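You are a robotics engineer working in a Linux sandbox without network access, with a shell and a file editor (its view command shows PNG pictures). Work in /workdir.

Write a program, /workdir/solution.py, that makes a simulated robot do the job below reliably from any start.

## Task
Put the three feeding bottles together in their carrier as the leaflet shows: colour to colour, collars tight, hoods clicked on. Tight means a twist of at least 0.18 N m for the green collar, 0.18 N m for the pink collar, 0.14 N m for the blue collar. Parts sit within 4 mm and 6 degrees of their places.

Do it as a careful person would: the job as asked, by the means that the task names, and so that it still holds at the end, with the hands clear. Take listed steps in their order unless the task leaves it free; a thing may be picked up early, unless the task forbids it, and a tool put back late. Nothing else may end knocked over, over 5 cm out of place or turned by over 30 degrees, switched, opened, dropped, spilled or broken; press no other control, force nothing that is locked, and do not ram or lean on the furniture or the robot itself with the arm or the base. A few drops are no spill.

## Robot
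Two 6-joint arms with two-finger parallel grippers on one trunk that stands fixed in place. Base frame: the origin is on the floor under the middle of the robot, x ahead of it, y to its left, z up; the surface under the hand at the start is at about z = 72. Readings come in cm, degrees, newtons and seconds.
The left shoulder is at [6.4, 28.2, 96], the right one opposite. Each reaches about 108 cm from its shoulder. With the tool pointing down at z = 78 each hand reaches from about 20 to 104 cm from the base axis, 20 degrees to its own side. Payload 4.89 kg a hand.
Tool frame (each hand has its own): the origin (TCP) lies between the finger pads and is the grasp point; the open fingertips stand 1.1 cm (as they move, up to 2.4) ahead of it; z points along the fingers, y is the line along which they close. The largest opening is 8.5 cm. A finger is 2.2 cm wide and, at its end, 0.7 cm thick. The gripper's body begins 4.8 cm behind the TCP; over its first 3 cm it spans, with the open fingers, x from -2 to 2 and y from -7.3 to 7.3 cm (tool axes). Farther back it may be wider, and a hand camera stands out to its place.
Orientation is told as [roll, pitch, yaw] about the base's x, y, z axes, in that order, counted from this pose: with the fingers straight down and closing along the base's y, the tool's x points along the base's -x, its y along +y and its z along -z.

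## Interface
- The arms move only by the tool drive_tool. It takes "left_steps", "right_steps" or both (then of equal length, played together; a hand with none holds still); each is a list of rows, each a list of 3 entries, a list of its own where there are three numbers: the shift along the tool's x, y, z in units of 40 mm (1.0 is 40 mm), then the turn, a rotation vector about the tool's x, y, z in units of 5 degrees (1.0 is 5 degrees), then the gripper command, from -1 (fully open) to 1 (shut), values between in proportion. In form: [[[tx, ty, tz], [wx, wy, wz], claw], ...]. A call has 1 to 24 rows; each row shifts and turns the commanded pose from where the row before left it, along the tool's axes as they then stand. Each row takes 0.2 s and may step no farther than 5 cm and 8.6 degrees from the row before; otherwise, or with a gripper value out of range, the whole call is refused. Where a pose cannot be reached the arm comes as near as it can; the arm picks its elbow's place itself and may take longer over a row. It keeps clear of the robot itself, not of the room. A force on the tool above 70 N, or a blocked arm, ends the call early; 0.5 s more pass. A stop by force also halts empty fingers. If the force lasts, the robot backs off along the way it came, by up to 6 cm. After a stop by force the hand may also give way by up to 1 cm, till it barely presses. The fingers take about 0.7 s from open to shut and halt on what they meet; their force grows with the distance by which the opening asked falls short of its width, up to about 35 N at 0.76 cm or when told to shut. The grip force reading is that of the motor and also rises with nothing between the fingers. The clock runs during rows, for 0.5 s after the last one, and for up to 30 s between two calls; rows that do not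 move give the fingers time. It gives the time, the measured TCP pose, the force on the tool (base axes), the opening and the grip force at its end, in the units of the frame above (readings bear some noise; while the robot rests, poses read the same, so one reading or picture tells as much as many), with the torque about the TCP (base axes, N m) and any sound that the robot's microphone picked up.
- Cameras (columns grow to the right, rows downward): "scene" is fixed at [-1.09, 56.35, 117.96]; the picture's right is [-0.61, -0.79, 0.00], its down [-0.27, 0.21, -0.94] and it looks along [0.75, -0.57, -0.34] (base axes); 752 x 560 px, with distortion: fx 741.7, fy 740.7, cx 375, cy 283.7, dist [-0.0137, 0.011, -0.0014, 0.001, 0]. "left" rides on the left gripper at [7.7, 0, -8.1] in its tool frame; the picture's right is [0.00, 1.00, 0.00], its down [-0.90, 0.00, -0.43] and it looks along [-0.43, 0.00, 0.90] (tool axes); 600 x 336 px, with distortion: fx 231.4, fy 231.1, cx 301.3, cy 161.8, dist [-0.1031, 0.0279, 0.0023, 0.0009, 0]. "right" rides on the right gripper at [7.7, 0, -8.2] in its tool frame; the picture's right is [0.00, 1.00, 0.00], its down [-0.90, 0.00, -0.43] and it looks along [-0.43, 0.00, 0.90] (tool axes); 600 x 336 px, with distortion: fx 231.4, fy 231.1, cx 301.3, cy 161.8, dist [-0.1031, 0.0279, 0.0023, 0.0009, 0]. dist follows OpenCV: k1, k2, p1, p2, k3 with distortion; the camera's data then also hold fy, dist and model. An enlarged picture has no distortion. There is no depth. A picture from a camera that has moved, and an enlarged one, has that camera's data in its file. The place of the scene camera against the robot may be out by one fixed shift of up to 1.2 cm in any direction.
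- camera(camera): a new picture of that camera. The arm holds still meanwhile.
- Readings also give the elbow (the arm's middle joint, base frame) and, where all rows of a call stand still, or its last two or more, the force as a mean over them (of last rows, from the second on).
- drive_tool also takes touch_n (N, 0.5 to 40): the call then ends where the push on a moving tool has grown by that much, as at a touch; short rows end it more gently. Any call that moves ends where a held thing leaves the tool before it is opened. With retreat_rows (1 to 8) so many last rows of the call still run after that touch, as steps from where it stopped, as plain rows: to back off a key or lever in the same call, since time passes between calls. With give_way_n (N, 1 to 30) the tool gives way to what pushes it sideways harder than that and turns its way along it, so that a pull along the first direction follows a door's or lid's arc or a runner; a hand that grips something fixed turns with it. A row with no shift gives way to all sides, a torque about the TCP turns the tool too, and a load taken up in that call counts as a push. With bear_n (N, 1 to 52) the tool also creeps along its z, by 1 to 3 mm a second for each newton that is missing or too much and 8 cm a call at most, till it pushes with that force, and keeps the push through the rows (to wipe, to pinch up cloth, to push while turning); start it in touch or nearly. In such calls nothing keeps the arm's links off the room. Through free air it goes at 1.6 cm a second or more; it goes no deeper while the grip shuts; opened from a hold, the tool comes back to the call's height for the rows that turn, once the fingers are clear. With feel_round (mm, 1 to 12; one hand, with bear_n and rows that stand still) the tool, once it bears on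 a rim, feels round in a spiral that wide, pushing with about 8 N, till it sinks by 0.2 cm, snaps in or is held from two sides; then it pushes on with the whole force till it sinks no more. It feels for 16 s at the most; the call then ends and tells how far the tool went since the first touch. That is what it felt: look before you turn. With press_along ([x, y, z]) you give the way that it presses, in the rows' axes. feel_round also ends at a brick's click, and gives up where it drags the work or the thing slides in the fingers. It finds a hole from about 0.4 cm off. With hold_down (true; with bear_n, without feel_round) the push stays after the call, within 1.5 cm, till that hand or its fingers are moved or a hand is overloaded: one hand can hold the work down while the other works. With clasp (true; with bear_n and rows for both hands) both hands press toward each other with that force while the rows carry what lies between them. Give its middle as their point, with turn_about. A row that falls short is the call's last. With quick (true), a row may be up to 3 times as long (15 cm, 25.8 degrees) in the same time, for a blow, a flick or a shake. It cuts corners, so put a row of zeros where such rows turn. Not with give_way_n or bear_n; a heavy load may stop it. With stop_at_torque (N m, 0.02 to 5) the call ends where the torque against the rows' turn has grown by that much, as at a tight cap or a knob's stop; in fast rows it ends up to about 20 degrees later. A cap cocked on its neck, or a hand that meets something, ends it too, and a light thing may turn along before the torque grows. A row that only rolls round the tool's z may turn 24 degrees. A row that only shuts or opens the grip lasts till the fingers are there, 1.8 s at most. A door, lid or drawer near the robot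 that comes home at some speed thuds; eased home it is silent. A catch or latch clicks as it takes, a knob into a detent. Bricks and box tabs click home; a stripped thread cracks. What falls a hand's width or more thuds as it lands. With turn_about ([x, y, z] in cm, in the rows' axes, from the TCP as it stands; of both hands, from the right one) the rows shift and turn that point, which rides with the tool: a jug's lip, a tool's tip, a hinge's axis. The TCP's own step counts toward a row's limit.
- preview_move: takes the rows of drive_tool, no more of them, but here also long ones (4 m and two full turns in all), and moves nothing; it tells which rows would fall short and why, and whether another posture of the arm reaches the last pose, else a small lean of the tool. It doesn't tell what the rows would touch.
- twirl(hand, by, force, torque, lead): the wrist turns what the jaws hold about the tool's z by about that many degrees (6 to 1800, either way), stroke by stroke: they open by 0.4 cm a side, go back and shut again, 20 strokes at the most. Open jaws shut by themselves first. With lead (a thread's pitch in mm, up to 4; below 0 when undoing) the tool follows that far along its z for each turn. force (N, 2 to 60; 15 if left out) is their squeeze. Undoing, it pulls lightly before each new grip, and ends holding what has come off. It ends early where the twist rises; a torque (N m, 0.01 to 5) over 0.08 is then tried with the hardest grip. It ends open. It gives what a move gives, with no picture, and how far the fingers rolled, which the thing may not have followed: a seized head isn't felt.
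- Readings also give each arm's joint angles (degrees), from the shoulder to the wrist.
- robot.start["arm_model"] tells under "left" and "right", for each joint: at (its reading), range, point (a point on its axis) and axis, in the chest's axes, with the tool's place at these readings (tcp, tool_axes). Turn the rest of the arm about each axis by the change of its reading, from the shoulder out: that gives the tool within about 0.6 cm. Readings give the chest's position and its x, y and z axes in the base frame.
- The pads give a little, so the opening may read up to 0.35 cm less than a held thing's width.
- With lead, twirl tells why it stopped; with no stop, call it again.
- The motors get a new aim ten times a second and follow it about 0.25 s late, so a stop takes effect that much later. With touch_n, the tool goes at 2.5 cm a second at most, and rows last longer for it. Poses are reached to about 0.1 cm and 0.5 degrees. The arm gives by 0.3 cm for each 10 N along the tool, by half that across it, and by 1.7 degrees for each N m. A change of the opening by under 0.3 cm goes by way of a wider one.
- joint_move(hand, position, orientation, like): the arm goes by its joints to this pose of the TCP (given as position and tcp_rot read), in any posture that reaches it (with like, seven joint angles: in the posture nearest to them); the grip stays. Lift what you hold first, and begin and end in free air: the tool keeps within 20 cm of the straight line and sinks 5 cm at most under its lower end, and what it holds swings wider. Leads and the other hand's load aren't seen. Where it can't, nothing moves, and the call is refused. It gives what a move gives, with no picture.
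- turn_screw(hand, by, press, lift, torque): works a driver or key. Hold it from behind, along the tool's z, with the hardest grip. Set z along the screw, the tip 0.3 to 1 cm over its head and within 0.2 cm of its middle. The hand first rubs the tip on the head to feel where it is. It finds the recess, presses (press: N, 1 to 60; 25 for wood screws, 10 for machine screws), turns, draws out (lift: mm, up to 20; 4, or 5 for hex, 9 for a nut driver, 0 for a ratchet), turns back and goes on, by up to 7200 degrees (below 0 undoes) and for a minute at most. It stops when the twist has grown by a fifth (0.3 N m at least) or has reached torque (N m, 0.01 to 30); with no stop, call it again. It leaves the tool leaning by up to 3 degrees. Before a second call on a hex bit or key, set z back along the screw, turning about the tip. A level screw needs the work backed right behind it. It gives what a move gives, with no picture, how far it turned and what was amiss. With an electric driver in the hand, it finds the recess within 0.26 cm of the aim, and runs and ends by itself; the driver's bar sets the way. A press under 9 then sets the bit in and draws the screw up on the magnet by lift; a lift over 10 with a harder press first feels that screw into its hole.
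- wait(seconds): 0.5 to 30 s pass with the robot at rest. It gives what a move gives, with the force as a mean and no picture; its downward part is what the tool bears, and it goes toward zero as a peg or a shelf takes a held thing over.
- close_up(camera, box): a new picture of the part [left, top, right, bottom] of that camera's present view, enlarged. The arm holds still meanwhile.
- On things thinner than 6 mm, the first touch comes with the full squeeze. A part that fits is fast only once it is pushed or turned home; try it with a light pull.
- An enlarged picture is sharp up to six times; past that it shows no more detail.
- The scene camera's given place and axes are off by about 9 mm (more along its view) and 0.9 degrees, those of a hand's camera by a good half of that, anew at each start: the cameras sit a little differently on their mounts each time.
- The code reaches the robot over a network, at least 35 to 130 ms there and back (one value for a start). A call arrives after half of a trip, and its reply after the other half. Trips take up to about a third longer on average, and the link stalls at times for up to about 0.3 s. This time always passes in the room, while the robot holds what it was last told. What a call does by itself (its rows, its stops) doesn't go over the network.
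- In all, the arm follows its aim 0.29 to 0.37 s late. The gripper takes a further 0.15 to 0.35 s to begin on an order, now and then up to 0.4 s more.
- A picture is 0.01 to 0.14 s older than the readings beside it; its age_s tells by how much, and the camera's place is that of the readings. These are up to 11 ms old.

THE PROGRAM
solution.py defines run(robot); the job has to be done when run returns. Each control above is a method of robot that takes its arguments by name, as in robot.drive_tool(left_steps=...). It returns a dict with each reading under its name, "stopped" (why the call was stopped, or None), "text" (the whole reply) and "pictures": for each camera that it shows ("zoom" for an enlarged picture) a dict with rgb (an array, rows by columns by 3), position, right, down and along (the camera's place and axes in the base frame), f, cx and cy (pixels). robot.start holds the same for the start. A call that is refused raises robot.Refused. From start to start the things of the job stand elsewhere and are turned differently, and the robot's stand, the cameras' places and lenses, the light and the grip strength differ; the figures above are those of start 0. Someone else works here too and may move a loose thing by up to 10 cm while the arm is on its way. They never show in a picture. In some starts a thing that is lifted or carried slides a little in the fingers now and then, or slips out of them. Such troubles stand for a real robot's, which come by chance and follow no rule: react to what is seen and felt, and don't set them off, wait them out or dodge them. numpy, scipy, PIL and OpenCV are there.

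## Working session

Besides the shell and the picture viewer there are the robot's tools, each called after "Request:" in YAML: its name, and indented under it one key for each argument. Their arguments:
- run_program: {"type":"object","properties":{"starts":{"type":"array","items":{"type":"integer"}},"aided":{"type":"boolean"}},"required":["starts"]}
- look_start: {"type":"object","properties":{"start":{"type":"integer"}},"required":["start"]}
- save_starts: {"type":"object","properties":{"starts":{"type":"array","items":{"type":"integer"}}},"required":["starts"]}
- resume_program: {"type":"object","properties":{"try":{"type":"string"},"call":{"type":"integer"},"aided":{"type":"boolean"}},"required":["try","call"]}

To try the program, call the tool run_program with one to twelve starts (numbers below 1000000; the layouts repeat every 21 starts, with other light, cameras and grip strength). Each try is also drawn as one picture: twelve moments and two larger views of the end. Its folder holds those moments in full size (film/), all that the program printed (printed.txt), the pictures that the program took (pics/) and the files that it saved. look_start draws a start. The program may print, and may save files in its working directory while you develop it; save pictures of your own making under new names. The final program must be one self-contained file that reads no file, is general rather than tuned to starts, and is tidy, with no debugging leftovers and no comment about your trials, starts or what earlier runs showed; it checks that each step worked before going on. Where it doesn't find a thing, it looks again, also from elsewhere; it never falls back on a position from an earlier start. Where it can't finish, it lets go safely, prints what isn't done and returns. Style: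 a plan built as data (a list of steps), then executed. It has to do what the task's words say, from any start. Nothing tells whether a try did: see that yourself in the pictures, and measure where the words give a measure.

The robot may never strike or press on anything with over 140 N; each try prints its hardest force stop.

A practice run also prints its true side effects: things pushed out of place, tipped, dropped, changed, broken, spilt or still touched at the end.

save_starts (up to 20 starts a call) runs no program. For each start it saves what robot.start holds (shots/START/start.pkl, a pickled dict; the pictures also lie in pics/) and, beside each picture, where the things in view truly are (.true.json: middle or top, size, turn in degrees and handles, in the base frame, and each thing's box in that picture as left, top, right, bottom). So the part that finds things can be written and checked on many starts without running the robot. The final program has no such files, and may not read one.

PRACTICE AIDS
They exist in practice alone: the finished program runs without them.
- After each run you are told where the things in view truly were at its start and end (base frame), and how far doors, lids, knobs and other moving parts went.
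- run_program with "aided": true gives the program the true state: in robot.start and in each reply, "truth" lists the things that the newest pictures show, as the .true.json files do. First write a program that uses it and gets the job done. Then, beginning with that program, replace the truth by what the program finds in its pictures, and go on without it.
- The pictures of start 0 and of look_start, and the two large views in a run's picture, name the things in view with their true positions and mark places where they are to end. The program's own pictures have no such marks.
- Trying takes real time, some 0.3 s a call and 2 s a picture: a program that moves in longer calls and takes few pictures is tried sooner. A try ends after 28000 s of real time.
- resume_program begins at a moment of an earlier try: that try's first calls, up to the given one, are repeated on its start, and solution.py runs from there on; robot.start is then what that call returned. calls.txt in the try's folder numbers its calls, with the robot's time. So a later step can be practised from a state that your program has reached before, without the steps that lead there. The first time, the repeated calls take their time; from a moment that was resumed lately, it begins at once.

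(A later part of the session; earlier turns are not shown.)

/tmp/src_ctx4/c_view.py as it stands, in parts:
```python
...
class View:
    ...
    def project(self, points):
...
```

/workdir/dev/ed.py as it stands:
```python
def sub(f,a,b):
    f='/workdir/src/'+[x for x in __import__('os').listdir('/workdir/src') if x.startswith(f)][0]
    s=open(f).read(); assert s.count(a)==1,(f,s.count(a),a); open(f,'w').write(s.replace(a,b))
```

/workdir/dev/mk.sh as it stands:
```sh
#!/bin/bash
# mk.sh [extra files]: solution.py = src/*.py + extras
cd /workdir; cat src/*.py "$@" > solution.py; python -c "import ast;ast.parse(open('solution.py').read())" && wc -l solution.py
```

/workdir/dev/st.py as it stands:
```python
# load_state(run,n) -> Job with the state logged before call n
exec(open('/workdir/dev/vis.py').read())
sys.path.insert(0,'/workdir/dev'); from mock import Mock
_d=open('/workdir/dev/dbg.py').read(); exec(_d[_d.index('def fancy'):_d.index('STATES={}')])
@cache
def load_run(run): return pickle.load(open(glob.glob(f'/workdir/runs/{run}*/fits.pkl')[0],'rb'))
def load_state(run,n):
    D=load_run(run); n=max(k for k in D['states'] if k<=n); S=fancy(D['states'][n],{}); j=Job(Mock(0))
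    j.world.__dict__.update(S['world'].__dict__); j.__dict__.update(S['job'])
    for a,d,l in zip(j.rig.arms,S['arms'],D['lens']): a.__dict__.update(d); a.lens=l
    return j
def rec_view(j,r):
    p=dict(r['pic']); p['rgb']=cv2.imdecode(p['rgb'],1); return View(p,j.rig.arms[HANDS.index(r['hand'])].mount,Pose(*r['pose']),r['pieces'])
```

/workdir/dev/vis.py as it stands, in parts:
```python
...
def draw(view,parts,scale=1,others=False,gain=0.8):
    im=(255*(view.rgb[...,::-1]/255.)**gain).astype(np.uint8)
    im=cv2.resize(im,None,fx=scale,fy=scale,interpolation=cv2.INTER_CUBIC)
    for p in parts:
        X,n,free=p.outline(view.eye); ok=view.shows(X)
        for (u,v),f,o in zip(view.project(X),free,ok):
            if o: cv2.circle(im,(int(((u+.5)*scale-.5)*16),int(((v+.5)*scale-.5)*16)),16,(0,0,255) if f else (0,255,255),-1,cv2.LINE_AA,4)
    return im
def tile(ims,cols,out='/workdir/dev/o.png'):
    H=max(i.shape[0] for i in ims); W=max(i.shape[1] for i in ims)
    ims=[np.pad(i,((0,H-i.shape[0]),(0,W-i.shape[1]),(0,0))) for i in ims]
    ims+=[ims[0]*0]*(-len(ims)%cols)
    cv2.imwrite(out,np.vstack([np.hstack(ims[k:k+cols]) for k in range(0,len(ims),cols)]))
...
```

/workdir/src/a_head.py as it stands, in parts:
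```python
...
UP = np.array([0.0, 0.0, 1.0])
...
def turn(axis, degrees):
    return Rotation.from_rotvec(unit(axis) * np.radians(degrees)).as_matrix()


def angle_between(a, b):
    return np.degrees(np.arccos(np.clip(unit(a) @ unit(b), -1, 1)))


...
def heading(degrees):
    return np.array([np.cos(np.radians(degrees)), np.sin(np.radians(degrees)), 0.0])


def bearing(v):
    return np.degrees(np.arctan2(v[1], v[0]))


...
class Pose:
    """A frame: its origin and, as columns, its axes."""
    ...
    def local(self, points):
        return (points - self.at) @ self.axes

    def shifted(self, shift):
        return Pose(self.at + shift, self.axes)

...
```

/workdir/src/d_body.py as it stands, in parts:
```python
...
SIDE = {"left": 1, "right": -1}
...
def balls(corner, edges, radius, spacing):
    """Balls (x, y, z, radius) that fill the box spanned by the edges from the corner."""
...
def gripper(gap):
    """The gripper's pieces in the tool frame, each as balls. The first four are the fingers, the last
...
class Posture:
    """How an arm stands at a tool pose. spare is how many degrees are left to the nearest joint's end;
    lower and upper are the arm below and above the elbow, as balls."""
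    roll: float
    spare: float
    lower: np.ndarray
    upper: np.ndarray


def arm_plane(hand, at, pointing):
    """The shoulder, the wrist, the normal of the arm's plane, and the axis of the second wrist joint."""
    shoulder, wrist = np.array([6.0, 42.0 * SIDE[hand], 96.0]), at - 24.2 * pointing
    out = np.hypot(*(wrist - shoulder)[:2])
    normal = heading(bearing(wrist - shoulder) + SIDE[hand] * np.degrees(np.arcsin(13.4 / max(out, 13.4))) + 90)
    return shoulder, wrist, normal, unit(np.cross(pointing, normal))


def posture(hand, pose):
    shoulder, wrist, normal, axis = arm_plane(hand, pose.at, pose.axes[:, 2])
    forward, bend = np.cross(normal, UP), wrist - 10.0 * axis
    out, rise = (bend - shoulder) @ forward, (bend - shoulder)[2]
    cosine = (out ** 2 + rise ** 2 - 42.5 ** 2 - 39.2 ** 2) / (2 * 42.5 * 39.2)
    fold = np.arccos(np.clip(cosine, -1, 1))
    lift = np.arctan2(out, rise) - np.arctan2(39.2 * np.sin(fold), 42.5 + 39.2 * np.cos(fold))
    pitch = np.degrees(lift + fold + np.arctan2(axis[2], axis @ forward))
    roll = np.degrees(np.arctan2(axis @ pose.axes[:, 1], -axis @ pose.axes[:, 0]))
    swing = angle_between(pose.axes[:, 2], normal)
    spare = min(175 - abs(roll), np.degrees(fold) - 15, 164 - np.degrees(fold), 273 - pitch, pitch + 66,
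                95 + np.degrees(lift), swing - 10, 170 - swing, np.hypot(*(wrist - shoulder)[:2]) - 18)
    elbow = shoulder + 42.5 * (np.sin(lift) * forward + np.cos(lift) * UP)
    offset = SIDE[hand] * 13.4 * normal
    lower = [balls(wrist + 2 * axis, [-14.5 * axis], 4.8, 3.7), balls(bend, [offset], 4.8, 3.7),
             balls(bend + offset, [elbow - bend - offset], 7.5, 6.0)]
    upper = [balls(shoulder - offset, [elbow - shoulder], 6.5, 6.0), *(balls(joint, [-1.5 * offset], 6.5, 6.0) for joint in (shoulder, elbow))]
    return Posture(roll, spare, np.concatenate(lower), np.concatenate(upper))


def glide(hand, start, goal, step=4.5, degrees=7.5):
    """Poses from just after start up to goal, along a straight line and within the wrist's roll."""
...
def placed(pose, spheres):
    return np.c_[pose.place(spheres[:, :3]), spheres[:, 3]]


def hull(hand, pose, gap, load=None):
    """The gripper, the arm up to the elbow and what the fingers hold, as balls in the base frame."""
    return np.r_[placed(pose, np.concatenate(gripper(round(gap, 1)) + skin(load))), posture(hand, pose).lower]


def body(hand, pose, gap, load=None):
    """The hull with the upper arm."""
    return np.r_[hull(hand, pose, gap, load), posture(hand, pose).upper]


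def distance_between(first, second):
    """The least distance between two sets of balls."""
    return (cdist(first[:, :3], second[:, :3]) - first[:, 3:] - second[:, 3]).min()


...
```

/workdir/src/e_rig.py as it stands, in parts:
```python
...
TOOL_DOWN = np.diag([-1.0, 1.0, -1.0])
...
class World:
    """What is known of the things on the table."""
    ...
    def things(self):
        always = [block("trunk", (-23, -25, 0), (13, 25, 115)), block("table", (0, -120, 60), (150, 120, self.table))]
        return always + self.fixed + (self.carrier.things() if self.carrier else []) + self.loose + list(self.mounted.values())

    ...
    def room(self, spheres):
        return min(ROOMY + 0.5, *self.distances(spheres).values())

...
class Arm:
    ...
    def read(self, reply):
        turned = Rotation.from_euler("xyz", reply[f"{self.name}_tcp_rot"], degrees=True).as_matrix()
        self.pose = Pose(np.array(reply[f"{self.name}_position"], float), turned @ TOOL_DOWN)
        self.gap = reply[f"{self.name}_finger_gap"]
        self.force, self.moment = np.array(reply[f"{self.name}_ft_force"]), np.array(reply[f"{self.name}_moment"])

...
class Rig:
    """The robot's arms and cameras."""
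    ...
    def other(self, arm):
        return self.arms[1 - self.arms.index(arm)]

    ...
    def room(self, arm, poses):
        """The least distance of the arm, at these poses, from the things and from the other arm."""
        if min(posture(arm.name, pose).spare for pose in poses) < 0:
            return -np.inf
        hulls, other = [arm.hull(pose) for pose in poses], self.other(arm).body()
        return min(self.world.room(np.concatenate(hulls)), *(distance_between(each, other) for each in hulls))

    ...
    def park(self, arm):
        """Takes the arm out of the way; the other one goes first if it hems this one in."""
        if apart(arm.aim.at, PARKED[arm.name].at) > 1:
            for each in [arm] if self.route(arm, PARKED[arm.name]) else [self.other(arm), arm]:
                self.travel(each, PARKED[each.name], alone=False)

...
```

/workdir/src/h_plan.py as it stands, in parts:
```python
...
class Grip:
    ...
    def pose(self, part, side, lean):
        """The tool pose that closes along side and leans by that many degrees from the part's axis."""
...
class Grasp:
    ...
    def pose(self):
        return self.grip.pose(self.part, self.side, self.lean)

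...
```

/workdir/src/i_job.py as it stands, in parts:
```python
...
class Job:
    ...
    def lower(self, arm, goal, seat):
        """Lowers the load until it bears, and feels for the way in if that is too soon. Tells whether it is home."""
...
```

Request:
resume_program:
  try: "020_start12"
  call: 181
  aided: true

```text
start 12: the program ran to its end; ended at 276 s after 6 calls; force stops 0; side effects: none; picture: runs/021_start12/film.png
truly, at the start (base frame, cm): green feeding bottle middle [65.0, 18.1, 78.6], turned 130.0 degrees; vent tube middle [64.5, 38.1, 76.3], turned -177.0 degrees; teat middle [48.1, 35.6, 74.5], turned 58.0 degrees; pink feeding bottle middle [51.2, 17.8, 78.6], turned -62.0 degrees; vent tube middle [52.5, 2.3, 74.2], turned 156.0 degrees; teat middle [46.3, -14.0, 74.5], turned -158.0 degrees; blue feeding bottle middle [85.9, 26.8, 74.6], turned 88.0 degrees; vent tube middle [70.5, 35.8, 76.3], turned -58.0 degrees; teat middle [46.9, -27.7, 74.6], turned -57.0 degrees; green collar middle [47.3, -5.3, 73.7], turned -18.0 degrees; green hood middle [66.5, -35.0, 75.5], turned -90.0 degrees; pink collar middle [56.7, -37.3, 74.0], turned 77.0 degrees; pink hood middle [72.5, -26.0, 75.5], turned -54.0 degrees; blue collar middle [54.1, -13.8, 74.0], turned 170.0 degrees; blue hood middle [73.8, -39.0, 75.5], turned 18.0 degrees; bottle carrier middle [68.9, -3.0, 74.9], turned -90.0 degrees
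truly, at the end (base frame, cm): green feeding bottle middle [69.4, 5.2, 79.2], turned 115.0 degrees; vent tube middle [64.5, 38.1, 76.3], turned -177.0 degrees; teat middle [48.1, 35.6, 74.5], turned 58.0 degrees; pink feeding bottle middle [69.5, -3.0, 79.2], turned 0.0 degrees; vent tube middle [52.5, 2.3, 74.2], turned 156.0 degrees; teat middle [46.3, -14.0, 74.5], turned -158.0 degrees; blue feeding bottle middle [85.9, 27.8, 74.6], turned 89.0 degrees; vent tube middle [70.5, 35.8, 76.3], turned -58.0 degrees; teat middle [46.9, -27.7, 74.6], turned -57.0 degrees; green collar middle [47.3, -5.3, 73.7], turned -18.0 degrees; green hood middle [66.5, -35.0, 75.5], turned -90.0 degrees; pink collar middle [56.7, -37.3, 74.0], turned 77.0 degrees; pink hood middle [72.5, -26.0, 75.5], turned -54.0 degrees; blue collar middle [54.1, -13.8, 74.0], turned 170.0 degrees; blue hood middle [73.8, -39.0, 75.5], turned 18.0 degrees; bottle carrier middle [68.9, -3.0, 74.9], turned -90.0 degrees
time: 275.8
left_position: [69.05, -17.56, 94.23]
left_tcp_rot: [10.5, -65.4, 18.9]
left_ft_force: [0.4, -0.8, 0.2]
left_moment: [0.0, 0.02, -0.01]
left_finger_gap: 3.87
left_grasp_force: 0.1
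left_joint angles: [48.9, 61.3, 0.0, 53.0, 136.8, 153.7, 60.4]
left_elbow: [29.82, 13.58, 116.37]
left hand out of reach, approached as far as the arm can: row 21 (row 21: the arm would meet the robot's body; short by 2.8 cm and 6.0 degrees)
right_position: [42.17, -55.21, 106.17]
right_tcp_rot: [0.1, 0.2, 0.6]
right_ft_force: [0.4, -0.6, 0.4]
right_moment: [-0.01, 0.02, -0.03]
right_finger_gap: 8.53
right_grasp_force: 0.0
right_joint angles: [-40.4, -17.1, 0.0, 116.2, 98.9, 90.0, -41.0]
right_elbow: [-3.08, -33.48, 136.47]
left joints allow a turn about the tool's z of: [0.0, 0.0]
chest position: [-0.01, -0.0, 96.01]
chest axes: [[1.0, -0.0001, 0.0], [0.0001, 1.0, 0.0], [0.0, 0.0, 1.0]]
up left hand would fall short: row 1 (row 1: the arm would meet the robot's body; short by 3.9 cm and 0.0 degrees; no clear posture reaches the last pose from here; it does with the tool turned by [-6.0, -2.0, -14.0] degrees about the base axes)
x left hand would fall short: row 1 (row 1: the arm would meet the robot's body; short by 3.3 cm and 0.0 degrees; no clear posture reaches the last pose from here; it does with the tool turned by [-6.0, -2.0, -14.0] degrees about the base axes)
mx every row is in reach
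y every row is in reach
my left hand would fall short: row 1 (row 1: the arm would meet the robot's body; short by 3.2 cm and 0.0 degrees; no clear posture reaches the last pose from here; it does with the tool turned by [-6.0, -2.0, -14.0] degrees about the base axes)
z every row is in reach
```

```bash
cd /workdir && cat dev/e8.py; cat > dev/e10.py <<'EOF'

import pickle
def run(robot):
    w=World(); rig=Rig(robot,w); rng=np.random.default_rng(int(robot.start['left_position'][0]*100)); out=[]
    for a in rig.arms: rig.park(a)
    while len(out)<700:
        arm=rig.arms[len(out)%2]; s=SIDE[arm.name]
        at=np.array([rng.uniform(28,88),s*rng.uniform(-45,55),rng.uniform(73,108)]); st=rng.choice([0,rng.uniform(0,65),rng.uniform(0,92),rng.uniform(50,92)])
        axes=turn(heading(rng.uniform(0,360)),st)@turn(UP,rng.uniform(0,360))@TOOL_DOWN; goal=Pose(at,axes)
        if posture(arm.name,goal).spare<0 or w.room(arm.hull(goal))<0 or distance_between(arm.hull(goal),rig.other(arm).body())<1: continue
        above=goal.shifted(UP*max(106-at[2],0)); P=glide(arm.name,arm.aim,above); P=P[::-1][::1+len(P)//19][::-1]+glide(arm.name,above,goal,step=7)
        if len(P)>24: continue
        rows=[]; last=arm.aim
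        for p in P:
            rows.append([(last.local(p.at)/4).tolist(),(Rotation.from_matrix(last.axes.T@p.axes).as_rotvec(degrees=True)/5).tolist(),-1]); last=p
        try: t=robot.preview_move(**{arm.name+'_steps':rows})['text']
        except robot.Refused as e: t='REFUSED '+str(e)
        out.append((arm.name,[(p.at,p.axes) for p in P],t))
    pickle.dump(out,open('probe.pkl','wb'))
EOF
dev/mk.sh dev/e10.py
```

```text
import pickle,re
def run(robot):
    w=World(); w.fixed=[block("unknown",(25,-80,72),(115,80,99))]; rig=Rig(robot,w); L,R=rig.arms; rng=np.random.default_rng(0); out=[]
    def rp(at,t):
        return Pose(np.array(at,float),turn(heading(rng.uniform(0,360)),rng.uniform(0,t))@turn(UP,rng.uniform(-90,90))@TOOL_DOWN)
    for rpose,lpose in ((PARKED['right'],Pose(np.array([40,10,104.]),TOOL_DOWN)),(Pose(np.array([65,-5,103.]),TOOL_DOWN),Pose(np.array([55,30,104.]),TOOL_DOWN)),(Pose(np.array([50,5,103.]),turn([1,0,0],40)@TOOL_DOWN),Pose(np.array([55,36,104.]),turn([1,0,0],-30)@TOOL_DOWN))):
        rig.travel(L,PARKED['left'],alone=False); rig.travel(R,rpose,alone=False); rig.travel(L,lpose,alone=False)
        for k in range(70):
            goal=rp(rpose.at+rng.uniform([-20,-10,-20],[15,15,25]),50)
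            if rpose is PARKED['right'] and k%2: goal=rp(rng.uniform([28,-50,80],[50,-20,105]),30)
            P=glide('left',L.aim,goal,step=2.5)[:48]
            P=P[len(P)-24:] if len(P)>24 else P
            rows=[]; a=L.aim
            for p in P:
                rows.append([(a.local(p.at)/4).tolist(),(Rotation.from_matrix(a.axes.T@p.axes).as_rotvec(degrees=True)/5).tolist(),-1.0]); a=p
            try: t=robot.preview_move(left_steps=rows)['text']
            except Exception as e: t='EXC '+str(e)
            out.append((t,[(p.at,p.axes) for p in P],(R.pose.at,R.pose.axes)))
    pickle.dump(out,open('prev.pkl','wb')); print(out[0][0][:400]); print(out[1][0][:400])
1877 solution.py
```

Request:
run_program:
  starts: [0,1]
  aided: true

```text
start 0: the program ran to its end; ended at 49 s after 702 calls; force stops 0; side effects: none; picture: runs/022_start0/film.png
truly, at the start (base frame, cm): green feeding bottle middle [82.6, 19.9, 78.6], turned 83.0 degrees; vent tube middle [52.2, 24.6, 76.3], turned -26.0 degrees; teat middle [66.7, 25.9, 75.0], turned -141.0 degrees; pink feeding bottle middle [55.8, 9.8, 78.6], turned -91.0 degrees; vent tube middle [77.4, 36.1, 76.3], turned 42.0 degrees; teat middle [50.3, -23.6, 74.0], turned -12.0 degrees; blue feeding bottle middle [54.2, 2.5, 78.6], turned -173.0 degrees; vent tube middle [73.9, 17.5, 74.2], turned -30.0 degrees; teat middle [54.8, 17.5, 75.0], turned 16.0 degrees; green collar middle [63.7, -1.7, 74.0], turned -62.0 degrees; green hood middle [79.7, -31.0, 75.5], turned -24.0 degrees; pink collar middle [52.3, -33.3, 73.7], turned -177.0 degrees; pink hood middle [59.8, -44.6, 74.5], turned 59.0 degrees; blue collar middle [68.7, -25.0, 74.0], turned 150.0 degrees; blue hood middle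 [77.2, -22.6, 75.5], turned -29.0 degrees; bottle carrier middle [73.9, -3.0, 74.9], turned -90.0 degrees
truly, at the end (base frame, cm): green feeding bottle middle [82.6, 19.9, 78.6], turned 83.0 degrees; vent tube middle [52.2, 24.6, 76.3], turned -26.0 degrees; teat middle [66.7, 25.9, 75.0], turned -141.0 degrees; pink feeding bottle middle [55.8, 9.8, 78.6], turned -91.0 degrees; vent tube middle [77.4, 36.1, 76.3], turned 42.0 degrees; teat middle [50.3, -23.6, 74.0], turned -12.0 degrees; blue feeding bottle middle [54.2, 2.5, 78.6], turned -173.0 degrees; vent tube middle [73.9, 17.5, 74.2], turned -30.0 degrees; teat middle [54.8, 17.5, 75.0], turned 16.0 degrees; green collar middle [63.7, -1.7, 74.0], turned -62.0 degrees; green hood middle [79.7, -31.0, 75.5], turned -24.0 degrees; pink collar middle [52.3, -33.3, 73.7], turned -177.0 degrees; pink hood middle [59.8, -44.6, 74.5], turned 59.0 degrees; blue collar middle [68.7, -25.0, 74.0], turned 150.0 degrees; blue hood middle [77.2, -22.6, 75.5], turned -29.0 degrees

start 1: the program ran to its end; ended at 96 s after 702 calls; force stops 0; side effects: none; picture: runs/022_start1/film.png
truly, at the start (base frame, cm): green feeding bottle middle [76.8, 22.3, 78.6], turned -108.0 degrees; vent tube middle [71.3, 37.0, 76.3], turned -11.0 degrees; teat middle [70.0, 23.6, 75.0], turned 88.0 degrees; pink feeding bottle middle [61.5, 37.1, 77.6], turned 124.0 degrees; vent tube middle [62.9, 27.2, 74.2], turned 14.0 degrees; teat middle [46.4, 16.7, 74.5], turned 133.0 degrees; blue feeding bottle middle [65.4, 15.0, 78.6], turned 76.0 degrees; vent tube middle [51.6, 6.9, 74.2], turned 41.0 degrees; teat middle [60.0, -5.8, 75.0], turned -28.0 degrees; green collar middle [65.2, -43.0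, 73.0], turned 98.0 degrees; green hood middle [75.5, -30.7, 75.5], turned 57.0 degrees; pink collar middle [72.4, -21.3, 74.0], turned -178.0 degrees; pink hood middle [72.4, -42.7, 75.0], turned -88.0 degrees; blue collar middle [48.6, -5.0, 74.0], turned -75.0 degrees; blue hood middle [57.1, -36.0, 75.5], turned -21.0 degrees; grey draining board middle [63.5, -3.0, 74.7], turned -90.0 degrees
truly, at the end (base frame, cm): green feeding bottle middle [76.8, 22.3, 78.6], turned -108.0 degrees; vent tube middle [71.3, 37.0, 76.3], turned -11.0 degrees; teat middle [70.0, 23.6, 75.0], turned 88.0 degrees; pink feeding bottle middle [61.5, 37.1, 77.6], turned 124.0 degrees; vent tube middle [62.9, 27.2, 74.2], turned 14.0 degrees; teat middle [46.4, 16.7, 74.5], turned 133.0 degrees; blue feeding bottle middle [65.4, 15.0, 78.6], turned 76.0 degrees; vent tube middle [51.6, 6.9, 74.2], turned 41.0 degrees; teat middle [60.0, -5.8, 75.0], turned -28.0 degrees; green collar middle [65.2, -43.0, 73.0], turned 98.0 degrees; green hood middle [75.5, -30.7, 75.5], turned 57.0 degrees; pink collar middle [72.4, -21.3, 74.0], turned -178.0 degrees; pink hood middle [72.4, -42.7, 75.0], turned -88.0 degrees; blue collar middle [48.6, -5.0, 74.0], turned -75.0 degrees; blue hood middle [57.1, -36.0, 75.5], turned -21.0 degrees
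```

```bash
cd /workdir && export OMP_NUM_THREADS=1; cat > dev/d2.py <<'EOF'
exec(open('/workdir/dev/vis.py').read())
import re
P=[x for f in glob.glob('/workdir/runs/022*/probe.pkl') for x in pickle.load(open(f,'rb'))]
print(Counter(re.sub(r'[-0-9.]+','#',t.split(';')[0])[:90].split('(')[-1] for _,_,t in P).most_common(8))
print([t for _,_,t in P if 'body' in t][0][:500])
def joints(hand,pose):
    shoulder, wrist, normal, axis = arm_plane(hand, pose.at, pose.axes[:, 2])
    forward, bend = np.cross(normal, UP), wrist - 10.0 * axis
    out, rise = (bend - shoulder) @ forward, (bend - shoulder)[2]
    fold = np.arccos(np.clip((out ** 2 + rise ** 2 - 42.5 ** 2 - 39.2 ** 2) / (2 * 42.5 * 39.2), -1, 1))
    lift = np.arctan2(out, rise) - np.arctan2(39.2 * np.sin(fold), 42.5 + 39.2 * np.cos(fold))
    return -SIDE[hand]*bearing(forward),np.degrees(lift),np.degrees(fold),np.degrees(lift + fold + np.arctan2(axis[2], axis @ forward)),angle_between(pose.axes[:, 2], normal),posture(hand,pose).roll,posture(hand,pose).spare
good=[];bad=[]
for h,ps,t in P:
    m=re.search(r'\(row (\d+): ([^;]*);',t); k=int(m.group(1))-1 if m else len(ps)
    if 'REFUSED' in t: continue
    good+=[joints(h,Pose(*p)) for p in ps[:k]]
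    if m: bad.append((m.group(2),joints(h,Pose(*ps[k])),h,ps[k]))
good=np.array(good); pickle.dump((good,bad),open('/tmp/gb.pkl','wb'))
print(Counter((b[0],b[1][-1]<0) for b in bad))
im=np.full((700,1400,3),255,np.uint8)
def pt(j,c,r):
    cv2.circle(im,(int((j[0]+60)*4),int(600-(j[1]+40)*4.5)),r,c,-1); cv2.circle(im,(int(850+(j[3]+60)*1.6),int(650-j[2]*3.6)),r,c,-1)
for j in good: pt(j,(190,190,190),1)
cols={}
for b in bad:
    if b[1][-1]>=0: pt(b[1],cols.setdefault(b[0],[(0,0,255),(255,0,0),(0,160,0),(255,0,255),(0,160,255),(0,0,0)][len(cols)%6]),3)
for x in range(-60,130,20): cv2.putText(im,str(x),((x+60)*4,690),0,.4,(0,0,0))
for y in range(-40,100,20): cv2.putText(im,str(y),(0,int(600-(y+40)*4.5)),0,.4,(0,0,0))
print(cols); cv2.imwrite('/workdir/dev/o.png',im)
EOF
python dev/d2.py
```

```text
[('every row is in reach', 1307), ('# is at the shoulder)', 48), ("row #: the arm would meet the robot's body", 28), ("row #: the arm would meet the robot's bo", 3), ('# is at the should', 3), ("row #: the arm would meet the robot's b", 2), ('row #: the arm would meet the rob', 1), ('# is at the shoulde', 1)]
right hand would fall short: row 14, 15 (row 14: the arm would meet the robot's body; short by 1.4 cm and 0.0 degrees; no clear posture reaches the last pose from here; it does with the tool turned by [-13.0, 8.0, 0.0] degrees about the base axes)
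Counter({('joint 3 at its end (1 is at the shoulder)', np.True_): 54, ("the arm would meet the robot's body", np.False_): 36, ("the arm would meet the robot's body", np.True_): 1, ('the arm is stretched', np.True_): 1, ('the arm would meet the other arm', np.True_): 1})
{"the arm would meet the robot's body": (0, 0, 255)}
```

View /workdir/dev/o.png

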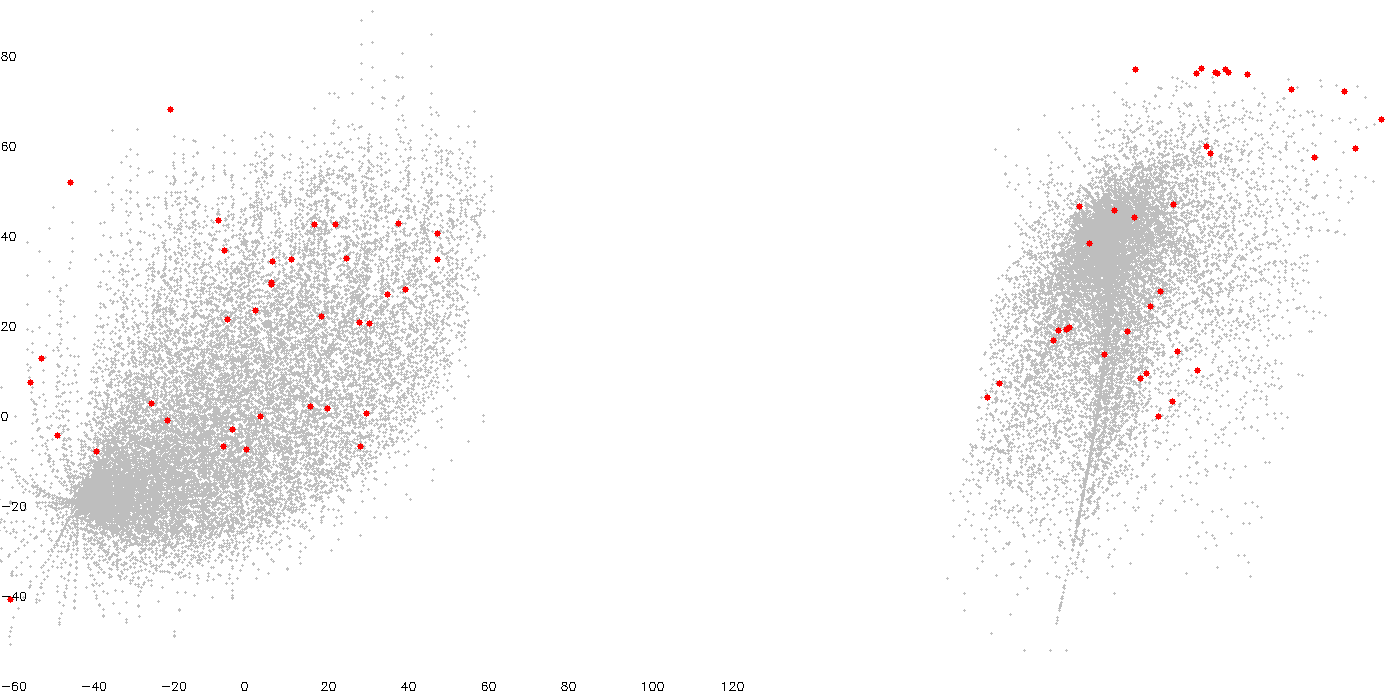

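```bash
cd /workdir && export OMP_NUM_THREADS=1; cat >> dev/d2.py <<'EOF'
def feats(h,pose):
    p=posture(h,pose); G=gripper(8.5); cam=placed(pose,np.concatenate(G[-3:-1])); rest=placed(pose,np.concatenate(G[:-3])); base=placed(pose,G[-1])
    fore=p.lower[p.lower[:,3]>7]; wr=p.lower[p.lower[:,3]<7]
    return [distance_between(cam,fore),distance_between(rest,fore),distance_between(base,fore),distance_between(np.r_[cam,rest,base],p.upper),distance_between(wr,p.upper),distance_between(cam,wr[5:])]
print('pan lift fold pitch swing roll spare | cam-fore rest-fore base-fore hand-upper wrist-upper cam-wrist')
for b in sorted(bad,key=lambda b:b[1][2]):
    if 'body' in b[0]: print(b[2][0],np.round(b[1]).astype(int),np.round(feats(b[2],Pose(*b[3])),1))
F=[]
for h,ps,t in P:
    m=re.search(r'\(row (\d+): ([^;]*);',t); k=int(m.group(1))-1 if m else len(ps)
    F+=[feats(h,Pose(*p))+list(joints(h,Pose(*p))) for p in ps[max(k-5,0):k]]
F=np.array(F); np.save('/tmp/F.npy',F); print(np.percentile(F[:,:6],[0,.1,.5,1,2,5],axis=0).round(1))
EOF
python dev/d2.py | tail -46
```

```text
Counter({('joint 3 at its end (1 is at the shoulder)', np.True_): 54, ("the arm would meet the robot's body", np.False_): 36, ("the arm would meet the robot's body", np.True_): 1, ('the arm is stretched', np.True_): 1, ('the arm would meet the other arm', np.True_): 1})
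{"the arm would meet the robot's body": (0, 0, 255)}
pan lift fold pitch swing roll spare | cam-fore rest-fore base-fore hand-upper wrist-upper cam-wrist
l [ 32  73   0  13  29 115 -15] [ 2.9 -3.1 -0.1 24.7 27.6  5.6]
r [ 40  44  65 133 146  58  24] [ 4.3 -0.9  0.8 36.3 26.1  6.1]
l [ 24  43  69 142  31 140  21] [ 4.6 -1.2  0.5 35.4 26.4  7.3]
l [ -4  38  70  26  33 -82  23] [ 4.7 -1.8  0.7 23.7 26.9  7.3]
r [ 13  36  74  33 163 -69   7] [-2.1 -1.3 -0.9 28.  26.6  0.6]
r [  8  35  75 122 147  64  23] [ 4.5 -1.   0.7 37.3 25.8  6.3]
l [ 27  36  77 125  30 135  20] [ 4.2 -1.5  0.3 37.  25.9  6.9]
r [  49   41   78  157  152 -100   18] [ 1.5 -1.4  0.1 33.4 27.   4.2]
l [ 41  29  82  99  28 -37  18] [ 1.6 -1.5  0.1 36.2 25.4  3.9]
r [  49   36   83  145  152 -104   18] [ 2.1 -1.6  0.1 35.  26.5  4.8]
l [ 37  28  86  67  16 -27   6] [-2.2 -1.1 -1.  30.8 25.6  0.5]
r [  8  31  89 114 164 -69   6] [-2.  -1.3 -1.  35.4 25.6  0.7]
l [ -3  22  89  70  29 131  19] [ 3.9 -1.7  0.2 35.1 25.6  6.6]
l [20 23 89 75 26 94 16] [ 0.7 -1.4 -0.1 34.1 25.5  3.4]
l [ 32  21  90  77  30 -47  20] [ 2.9 -1.5  0.3 32.8 25.5  4.9]
r [  8  30  95 128 155  26  15] [-0.3 -0.9 -0.2 36.8 25.6  2.3]
l [ 30  22 100 134  28 -41  18] [ 2.3 -1.6  0.2 36.2 25.4  4.4]
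r [  22    3  113   89  149 -131   21] [ 4.  -1.3  0.5 32.2 22.6  6.7]
r [ 18   3 120 118 155 -96  15] [ 1.  -1.8 -0.2 32.4 20.1  3.7]
l [ -4  -6 122 105  29 120  19] [ 3.2 -1.6  0.3 30.3 19.6  5.9]
l [  2  -7 123  83  27 105  17] [ 2.2 -1.8  0.  25.6 19.7  4.9]
l [ 32   1 124 142  34 -52  24] [ 3.9 -0.9  0.8 31.5 18.9  5.7]
r [ 19  43 137 231 154   9  16] [-2.4 -1.2 -0.9 15.6 14.7  0.3]
r [  5   1 138 165 159  37  11] [ 0.1 -2.  -0.6 24.5 12.9  2.7]
l [ -5  44 139 256  36 131  15] [-2.2 -1.3 -1.5 10.4  9.   7.1]
r [ 30  -6 140 163 153  85  17] [ 4.7 -1.2  0.  23.7 11.6  6.8]
l [-17  69 147 272 134 -38   1] [15.5 14.5  1.8  4.9  3.2  7.9]
r [ -42   53  155  249   59 -155    9] [14.9 15.7  2.3  5.1  4.5 11.8]
l [  4  24 156 216  19 -11   8] [-3.6 -1.4 -0.8 10.4  3.7 -0.9]
l [-36  -7 160 188  89 -50   4] [12.4 10.1  5.  11.5 -0.   8.2]
l [-46  -3 160 157  90   0   4] [ 9.5 11.1  5.   8.1 -0.4  7.3]
l [-22   4 160 169  80 135   4] [10.1  8.4  4.9 12.6 -0.4 10.8]
l [-52   8 160 169  90  72   4] [ 7.1 13.2  5.  12.4 -0.6  8.7]
r [-18   0 160 177  38  22   4] [16.5 18.9  5.   9.3 -0.6  7.5]
l [-57 -40 161 118 152 -16   3] [16.8 20.2  5.   3.8 -0.3  7.4]
l [-50  14 161 175  90 111   3] [10.  10.9  5.  11.7 -1.1 10.3]
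l [ -2  -2 162 160  64  -2   2] [ 4.8  6.1  4.   6.9 -1.4  5.9]
[[-7.3 -2.2 -1.3  1.3  0.2 -4.6]
 [-6.4 -1.4 -0.8  3.6  1.9 -3.7]
 [-3.6 -0.8 -0.2  7.1  4.9 -0.8]
 [-2.4 -0.2  0.3  9.5  6.4  0.4]
 [-1.   0.5  1.  11.8  9.   1.7]
 [ 2.7  2.3  2.  15.8 13.5  5.1]]
```

```bash
cd /workdir && export OMP_NUM_THREADS=1; cat > /tmp/p5.py <<'EOF'
exec(open('/workdir/dev/ed.py').read())
sub('d','''    swing = angle_between(pose.axes[:, 2], normal)
    spare = min(175 - abs(roll), np.degrees(fold) - 15, 164 - np.degrees(fold), 273 - pitch, pitch + 66,
                95 + np.degrees(lift), swing - 10, 170 - swing, np.hypot(*(wrist - shoulder)[:2]) - 18)
''','''    swing = angle_between(pose.axes[:, 2], SIDE[hand] * normal)
    spare = min(175 - abs(roll), np.degrees(fold) - 15, 158 - np.degrees(fold), 273 - pitch, 388 - pitch - np.degrees(fold),
                pitch + 66, 95 + np.degrees(lift), swing - 35, 170 - swing, np.hypot(*(wrist - shoulder)[:2]) - 18)
''')
sub('d','''spare is how many degrees are left to the nearest joint's end;
    lower and upper are the arm below and above the elbow, as balls."""''','''spare is how many degrees are left until a joint is at its end or
    the arm meets itself; lower and upper are the arm below and above the elbow, as balls."""''')
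EOF
python /tmp/p5.py; python dev/d2.py | grep Counter; python - <<'EOF'
import numpy as np
F=np.load('/tmp/F.npy'); ok=F[:,-1]>0; print(ok.mean(), np.percentile(F[ok,:6],[0,.1,1],axis=0).round(1))
EOF
python - <<'EOF'
exec(open('/workdir/dev/st.py').read())
D=load_run('020_start15'); j=load_state('020_start15',999); R=[r for r in D['all'] if not r['zoom']][-8:]
ims=[]
for r in R[1:4]:
    v=rec_view(j,r); t=[p for p in j.world.loose if p.kind=='tube'][0]; u=v.project(t.middle).astype(int)
    im=draw(v,[p for p in j.world.things() if isinstance(p,Part)],4); ims.append(im[max(u[1]*4-200,0):u[1]*4+200,max(u[0]*4-250,0):u[0]*4+250])
tile(ims,3); print([(p.kind,p.foot) for p in j.world.fixed if p.kind=='peg'],t.foot,t.at(8.3))
EOF
```

```text
Counter({('joint 3 at its end (1 is at the shoulder)', np.True_): 54, ("the arm would meet the robot's body", np.True_): 37, ('the arm is stretched', np.True_): 1, ('the arm would meet the other arm', np.True_): 1})
0.9757073449557017 [[-4.  -0.7 -0.6  1.3  1.1 -1.1]
 [-3.3 -0.5  1.   3.6  2.2 -0.6]
 [-1.1  0.5  1.3  9.9  7.5  1.6]]
[('peg', array([44.493,  4.061, 72.999])), ('peg', array([44.492, 11.561, 72.999])), ('peg', array([44.491, 19.061, 72.999]))] [41.489 12.975 73.469] [41.756  4.804 74.902]
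```

View /workdir/dev/o.png

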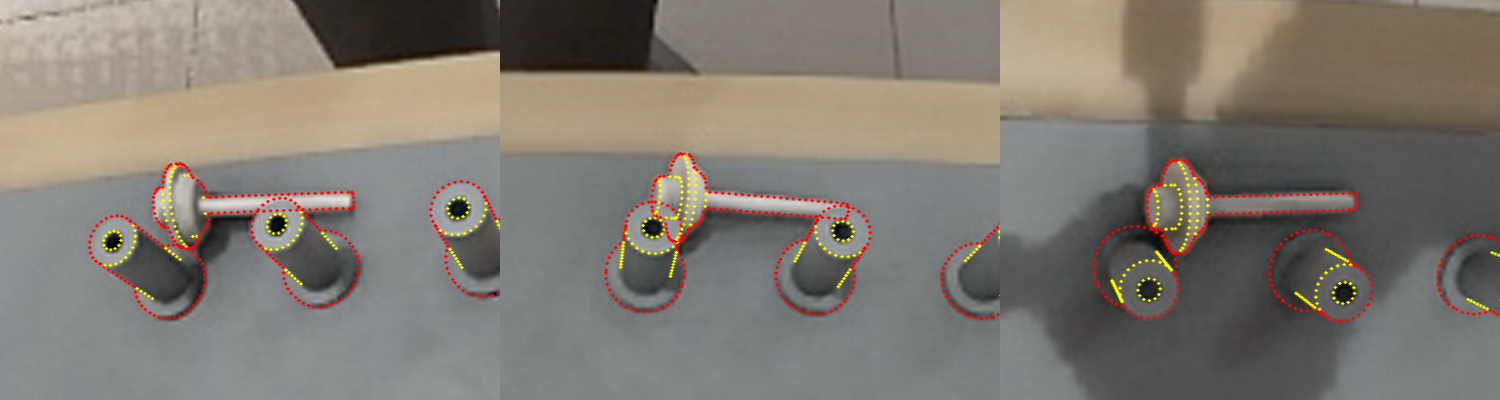

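```bash
cd /workdir && export OMP_NUM_THREADS=1; grep -c "out of reach" runs/018*/log.txt runs/020*/log.txt | tr '\n' ' '; echo; grep -h "#" runs/020*/log.txt | grep -o "\[['\"].*" | sed -E 's/[0-9.]+/N/g' | cut -c1-150 | sort | uniq -c | sort -rn | head -20; grep -h -A3 "lower.*False\|feel" runs/020*/log.txt | cut -c1-330 | head -70
```

```text
runs/018_start1/log.txt:0 runs/018_start2/log.txt:0 runs/018_start3/log.txt:20 runs/018_start4/log.txt:0 runs/018_start5/log.txt:0 runs/018_start6/log.txt:0 runs/018_start7/log.txt:0 runs/018_start8/log.txt:0 runs/020_start10/log.txt:0 runs/020_start11/log.txt:0 runs/020_start12/log.txt:40 runs/020_start14/log.txt:0 runs/020_start15/log.txt:0 runs/020_start3/log.txt:0 runs/020_start8/log.txt:0 runs/020_start9/log.txt:0 
     41 ['stopped in row N (left hand): the force on the tool changed by as much as was asked; the commanded pose now l']
     39 ["left hand out of reach, approached as far as the arm can: row N (row N: the arm would meet the robot's body; s"]
     25 ['stopped in row N (right hand): the force on the tool changed by as much as was asked; the commanded pose now ']
     15 ['heard: snap']
     13 ['stopped in row N (left hand): the torque grew by the amount asked; the commanded pose is now the measured one']
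      5 ['stopped in row N (right hand): the torque grew by the amount asked; the commanded pose is now the measured one']
      5 ['stopped in row N (right hand): the force on the tool changed by as much as was asked; the commanded pose now l']
      2 ['the right tool went since the first touch: [N, -N, -N]']
      1 ['the right tool went since the first touch: [N, N, -N]', 'stopped in row N (right hand): it sank and bears again, or is held from two sides; the comm
      1 ['the right tool went since the first touch: [-N, N, N]']
      1 ['the right tool went since the first touch: [-N, N, -N]']
      1 ['the right tool went since the first touch: [-N, -N, -N]']
      1 ['the left tool went since the first touch: [-N, -N, -N]']
      1 ['stopped in row N (left hand): the force on the tool changed by as much as was asked; the commanded pose now li']
      1 ['heard: thud', 'stopped in row N (left hand): the held thing left the tool; the commanded pose is now the measured one']
      1 ["left hand out of reach, approached as far as the arm can: row N (row N: the arm would meet the robot's body;"]
    # 284 right {'bear_n': 8.399999999999999, 'feel_round': 3, 'press_along': [0.003490651415223732, 0.0069812177657347626, 0.999969538511651]} [59.44, 10.08, 87.94] gap 2.53 F [0.1, 1.2, 7.5] M [0.01, -0.06, 0.06] ['the right tool went since the first touch: [-0.06, -0.17, -0.15]']
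  feel moved [-0.08, -0.17, -0.86]
  lower #284 t432 True short -0.15 off [0.02, -0.07] F [0.1, 1.2, 7.5] gap 2.53
  inspect #288 t437 amber teat sc 0.64 d [0.07, -0.06, -0.02] ERR [0.02, -0.01, -0.05] tilt 0.6/0
>put #289 teat pink
--
    # 303 left {'bear_n': 8.399999999999999, 'feel_round': 3, 'press_along': [0.0, 0.003490651415223732, 0.9999939076577903]} [59.59, 1.72, 87.99] gap 2.57 F [1.4, 2.2, 7.8] M [0.04, -0.08, 0.04] ['the left tool went since the first touch: [-0.11, -0.13, -0.09]']
  feel moved [-0.11, -0.04, -0.79]
  lower #303 t474 True short -0.14 off [0.07, -0.14] F [1.4, 2.2, 7.8] gap 2.57
  inspect #307 t479 amber teat sc 0.64 d [0.11, -0.05, -0.03] ERR [0.03, -0.0, -0.07] tilt 0.1/0
>put #308 teat blue
--
    # 335 right {'bear_n': 8.399999999999999, 'feel_round': 3, 'press_along': [-0.15988118769183485, 0.005168609780604776, 0.98712273365331]} [59.56, -5.93, 88.18] gap 2.54 F [0.1, -2.0, 9.9] M [-0.18, 0.0, 0.06] ['the right tool went since the first touch: [-0.22, 0.16, -0.09]']
  feel moved [-0.28, 0.15, -0.66]
  lower #335 t541 True short -0.08 off [-0.08, 0.23] F [0.1, -2.0, 9.9] gap 2.54
  inspect #339 t546 amber teat sc 0.68 d [0.01, 0.1, 0.01] ERR [-0.02, -0.04, -0.03] tilt 0.1/0
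>put #340 collar green
--
    # 399 right {'bear_n': 11.2, 'feel_round': 3, 'press_along': [0.1753667260919871, 0.010309504762449774, 0.9844491990404235]} [59.43, 1.9, 86.84] gap 5.09 F [-0.8, -0.3, 2.0] M [0.01, -0.01, 0.01] ['the right tool went since the first touch: [0.02, 0.08, -0.88]', 'stopped in row 3 (right hand): it sank and bears again, or is 
  feel moved [0.09, 0.06, -0.98]
  lower #399 t643 True short -0.00 off [0.09, 0.14] F [-0.8, -0.3, 2.0] gap 5.09
  inspect #403 t646 pink collar sc 0.62 d [0.03, 0.02, 0.06] ERR [-0.03, -0.02, 0.08] tilt 0.5/0
>put #405 collar blue
--
    # 452 right {'bear_n': 11.2, 'feel_round': 3, 'press_along': [-0.013962180339145272, -0.01221580997098742, 0.9998279009444224]} [59.74, -6.21, 86.66] gap 4.93 F [-1.4, -1.6, 8.7] M [-0.11, -0.01, -0.01] ['the right tool went since the first touch: [0.09, -0.12, -0.47]']
  feel moved [0.13, -0.11, -0.47]
  lower #452 t742 True short 0.07 off [0.11, -0.03] F [-1.4, -1.6, 8.7] gap 4.93
  inspect #456 t746 blue collar sc 0.66 d [0.01, -0.04, 0.08] ERR [-0.05, -0.05, -0.01] tilt 0.5/0
>tighten #458 collar green
--
    # 271 right {'bear_n': 8.399999999999999, 'feel_round': 3, 'press_along': [-0.00523596383141958, 0.020942132809846914, 0.9997669787286089]} [54.51, -4.8, 87.98] gap 2.52 F [0.5, -3.1, 10.0] M [-0.08, -0.08, -0.02] ['the right tool went since the first touch: [-0.14, 0.07, 0.0]']
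  feel moved [-0.16, 0.06, -0.76]
  lower #271 t408 True short -0.02 off [-0.14, -0.01] F [0.5, -3.1, 10.0] gap 2.52
  inspect #275 t412 amber teat sc 0.67 d [-0.13, 0.0, 0.01] ERR [-0.04, -0.03, -0.09] tilt 0.1/0
>put #276 teat pink
--
    # 398 right {'bear_n': 11.2, 'feel_round': 3, 'press_along': [-0.4909037536151408, 0.021285651042340398, 0.8709537448947958]} [54.83, -13.08, 86.77] gap 5.07 F [-3.4, 5.1, 7.7] M [0.43, 0.42, -0.05] ['the right tool went since the first touch: [0.07, -0.22, -0.02]']
  feel moved [0.12, -0.17, -0.39]
  lower #398 t619 True short 0.04 off [0.16, -0.24] F [-3.4, 5.1, 7.7] gap 5.07
  inspect #402 t623 pink collar sc 0.60 d [0.12, -0.01, 0.11] ERR [0.01, -0.0, 0.07] tilt 0.2/0
>put #403 collar blue
```

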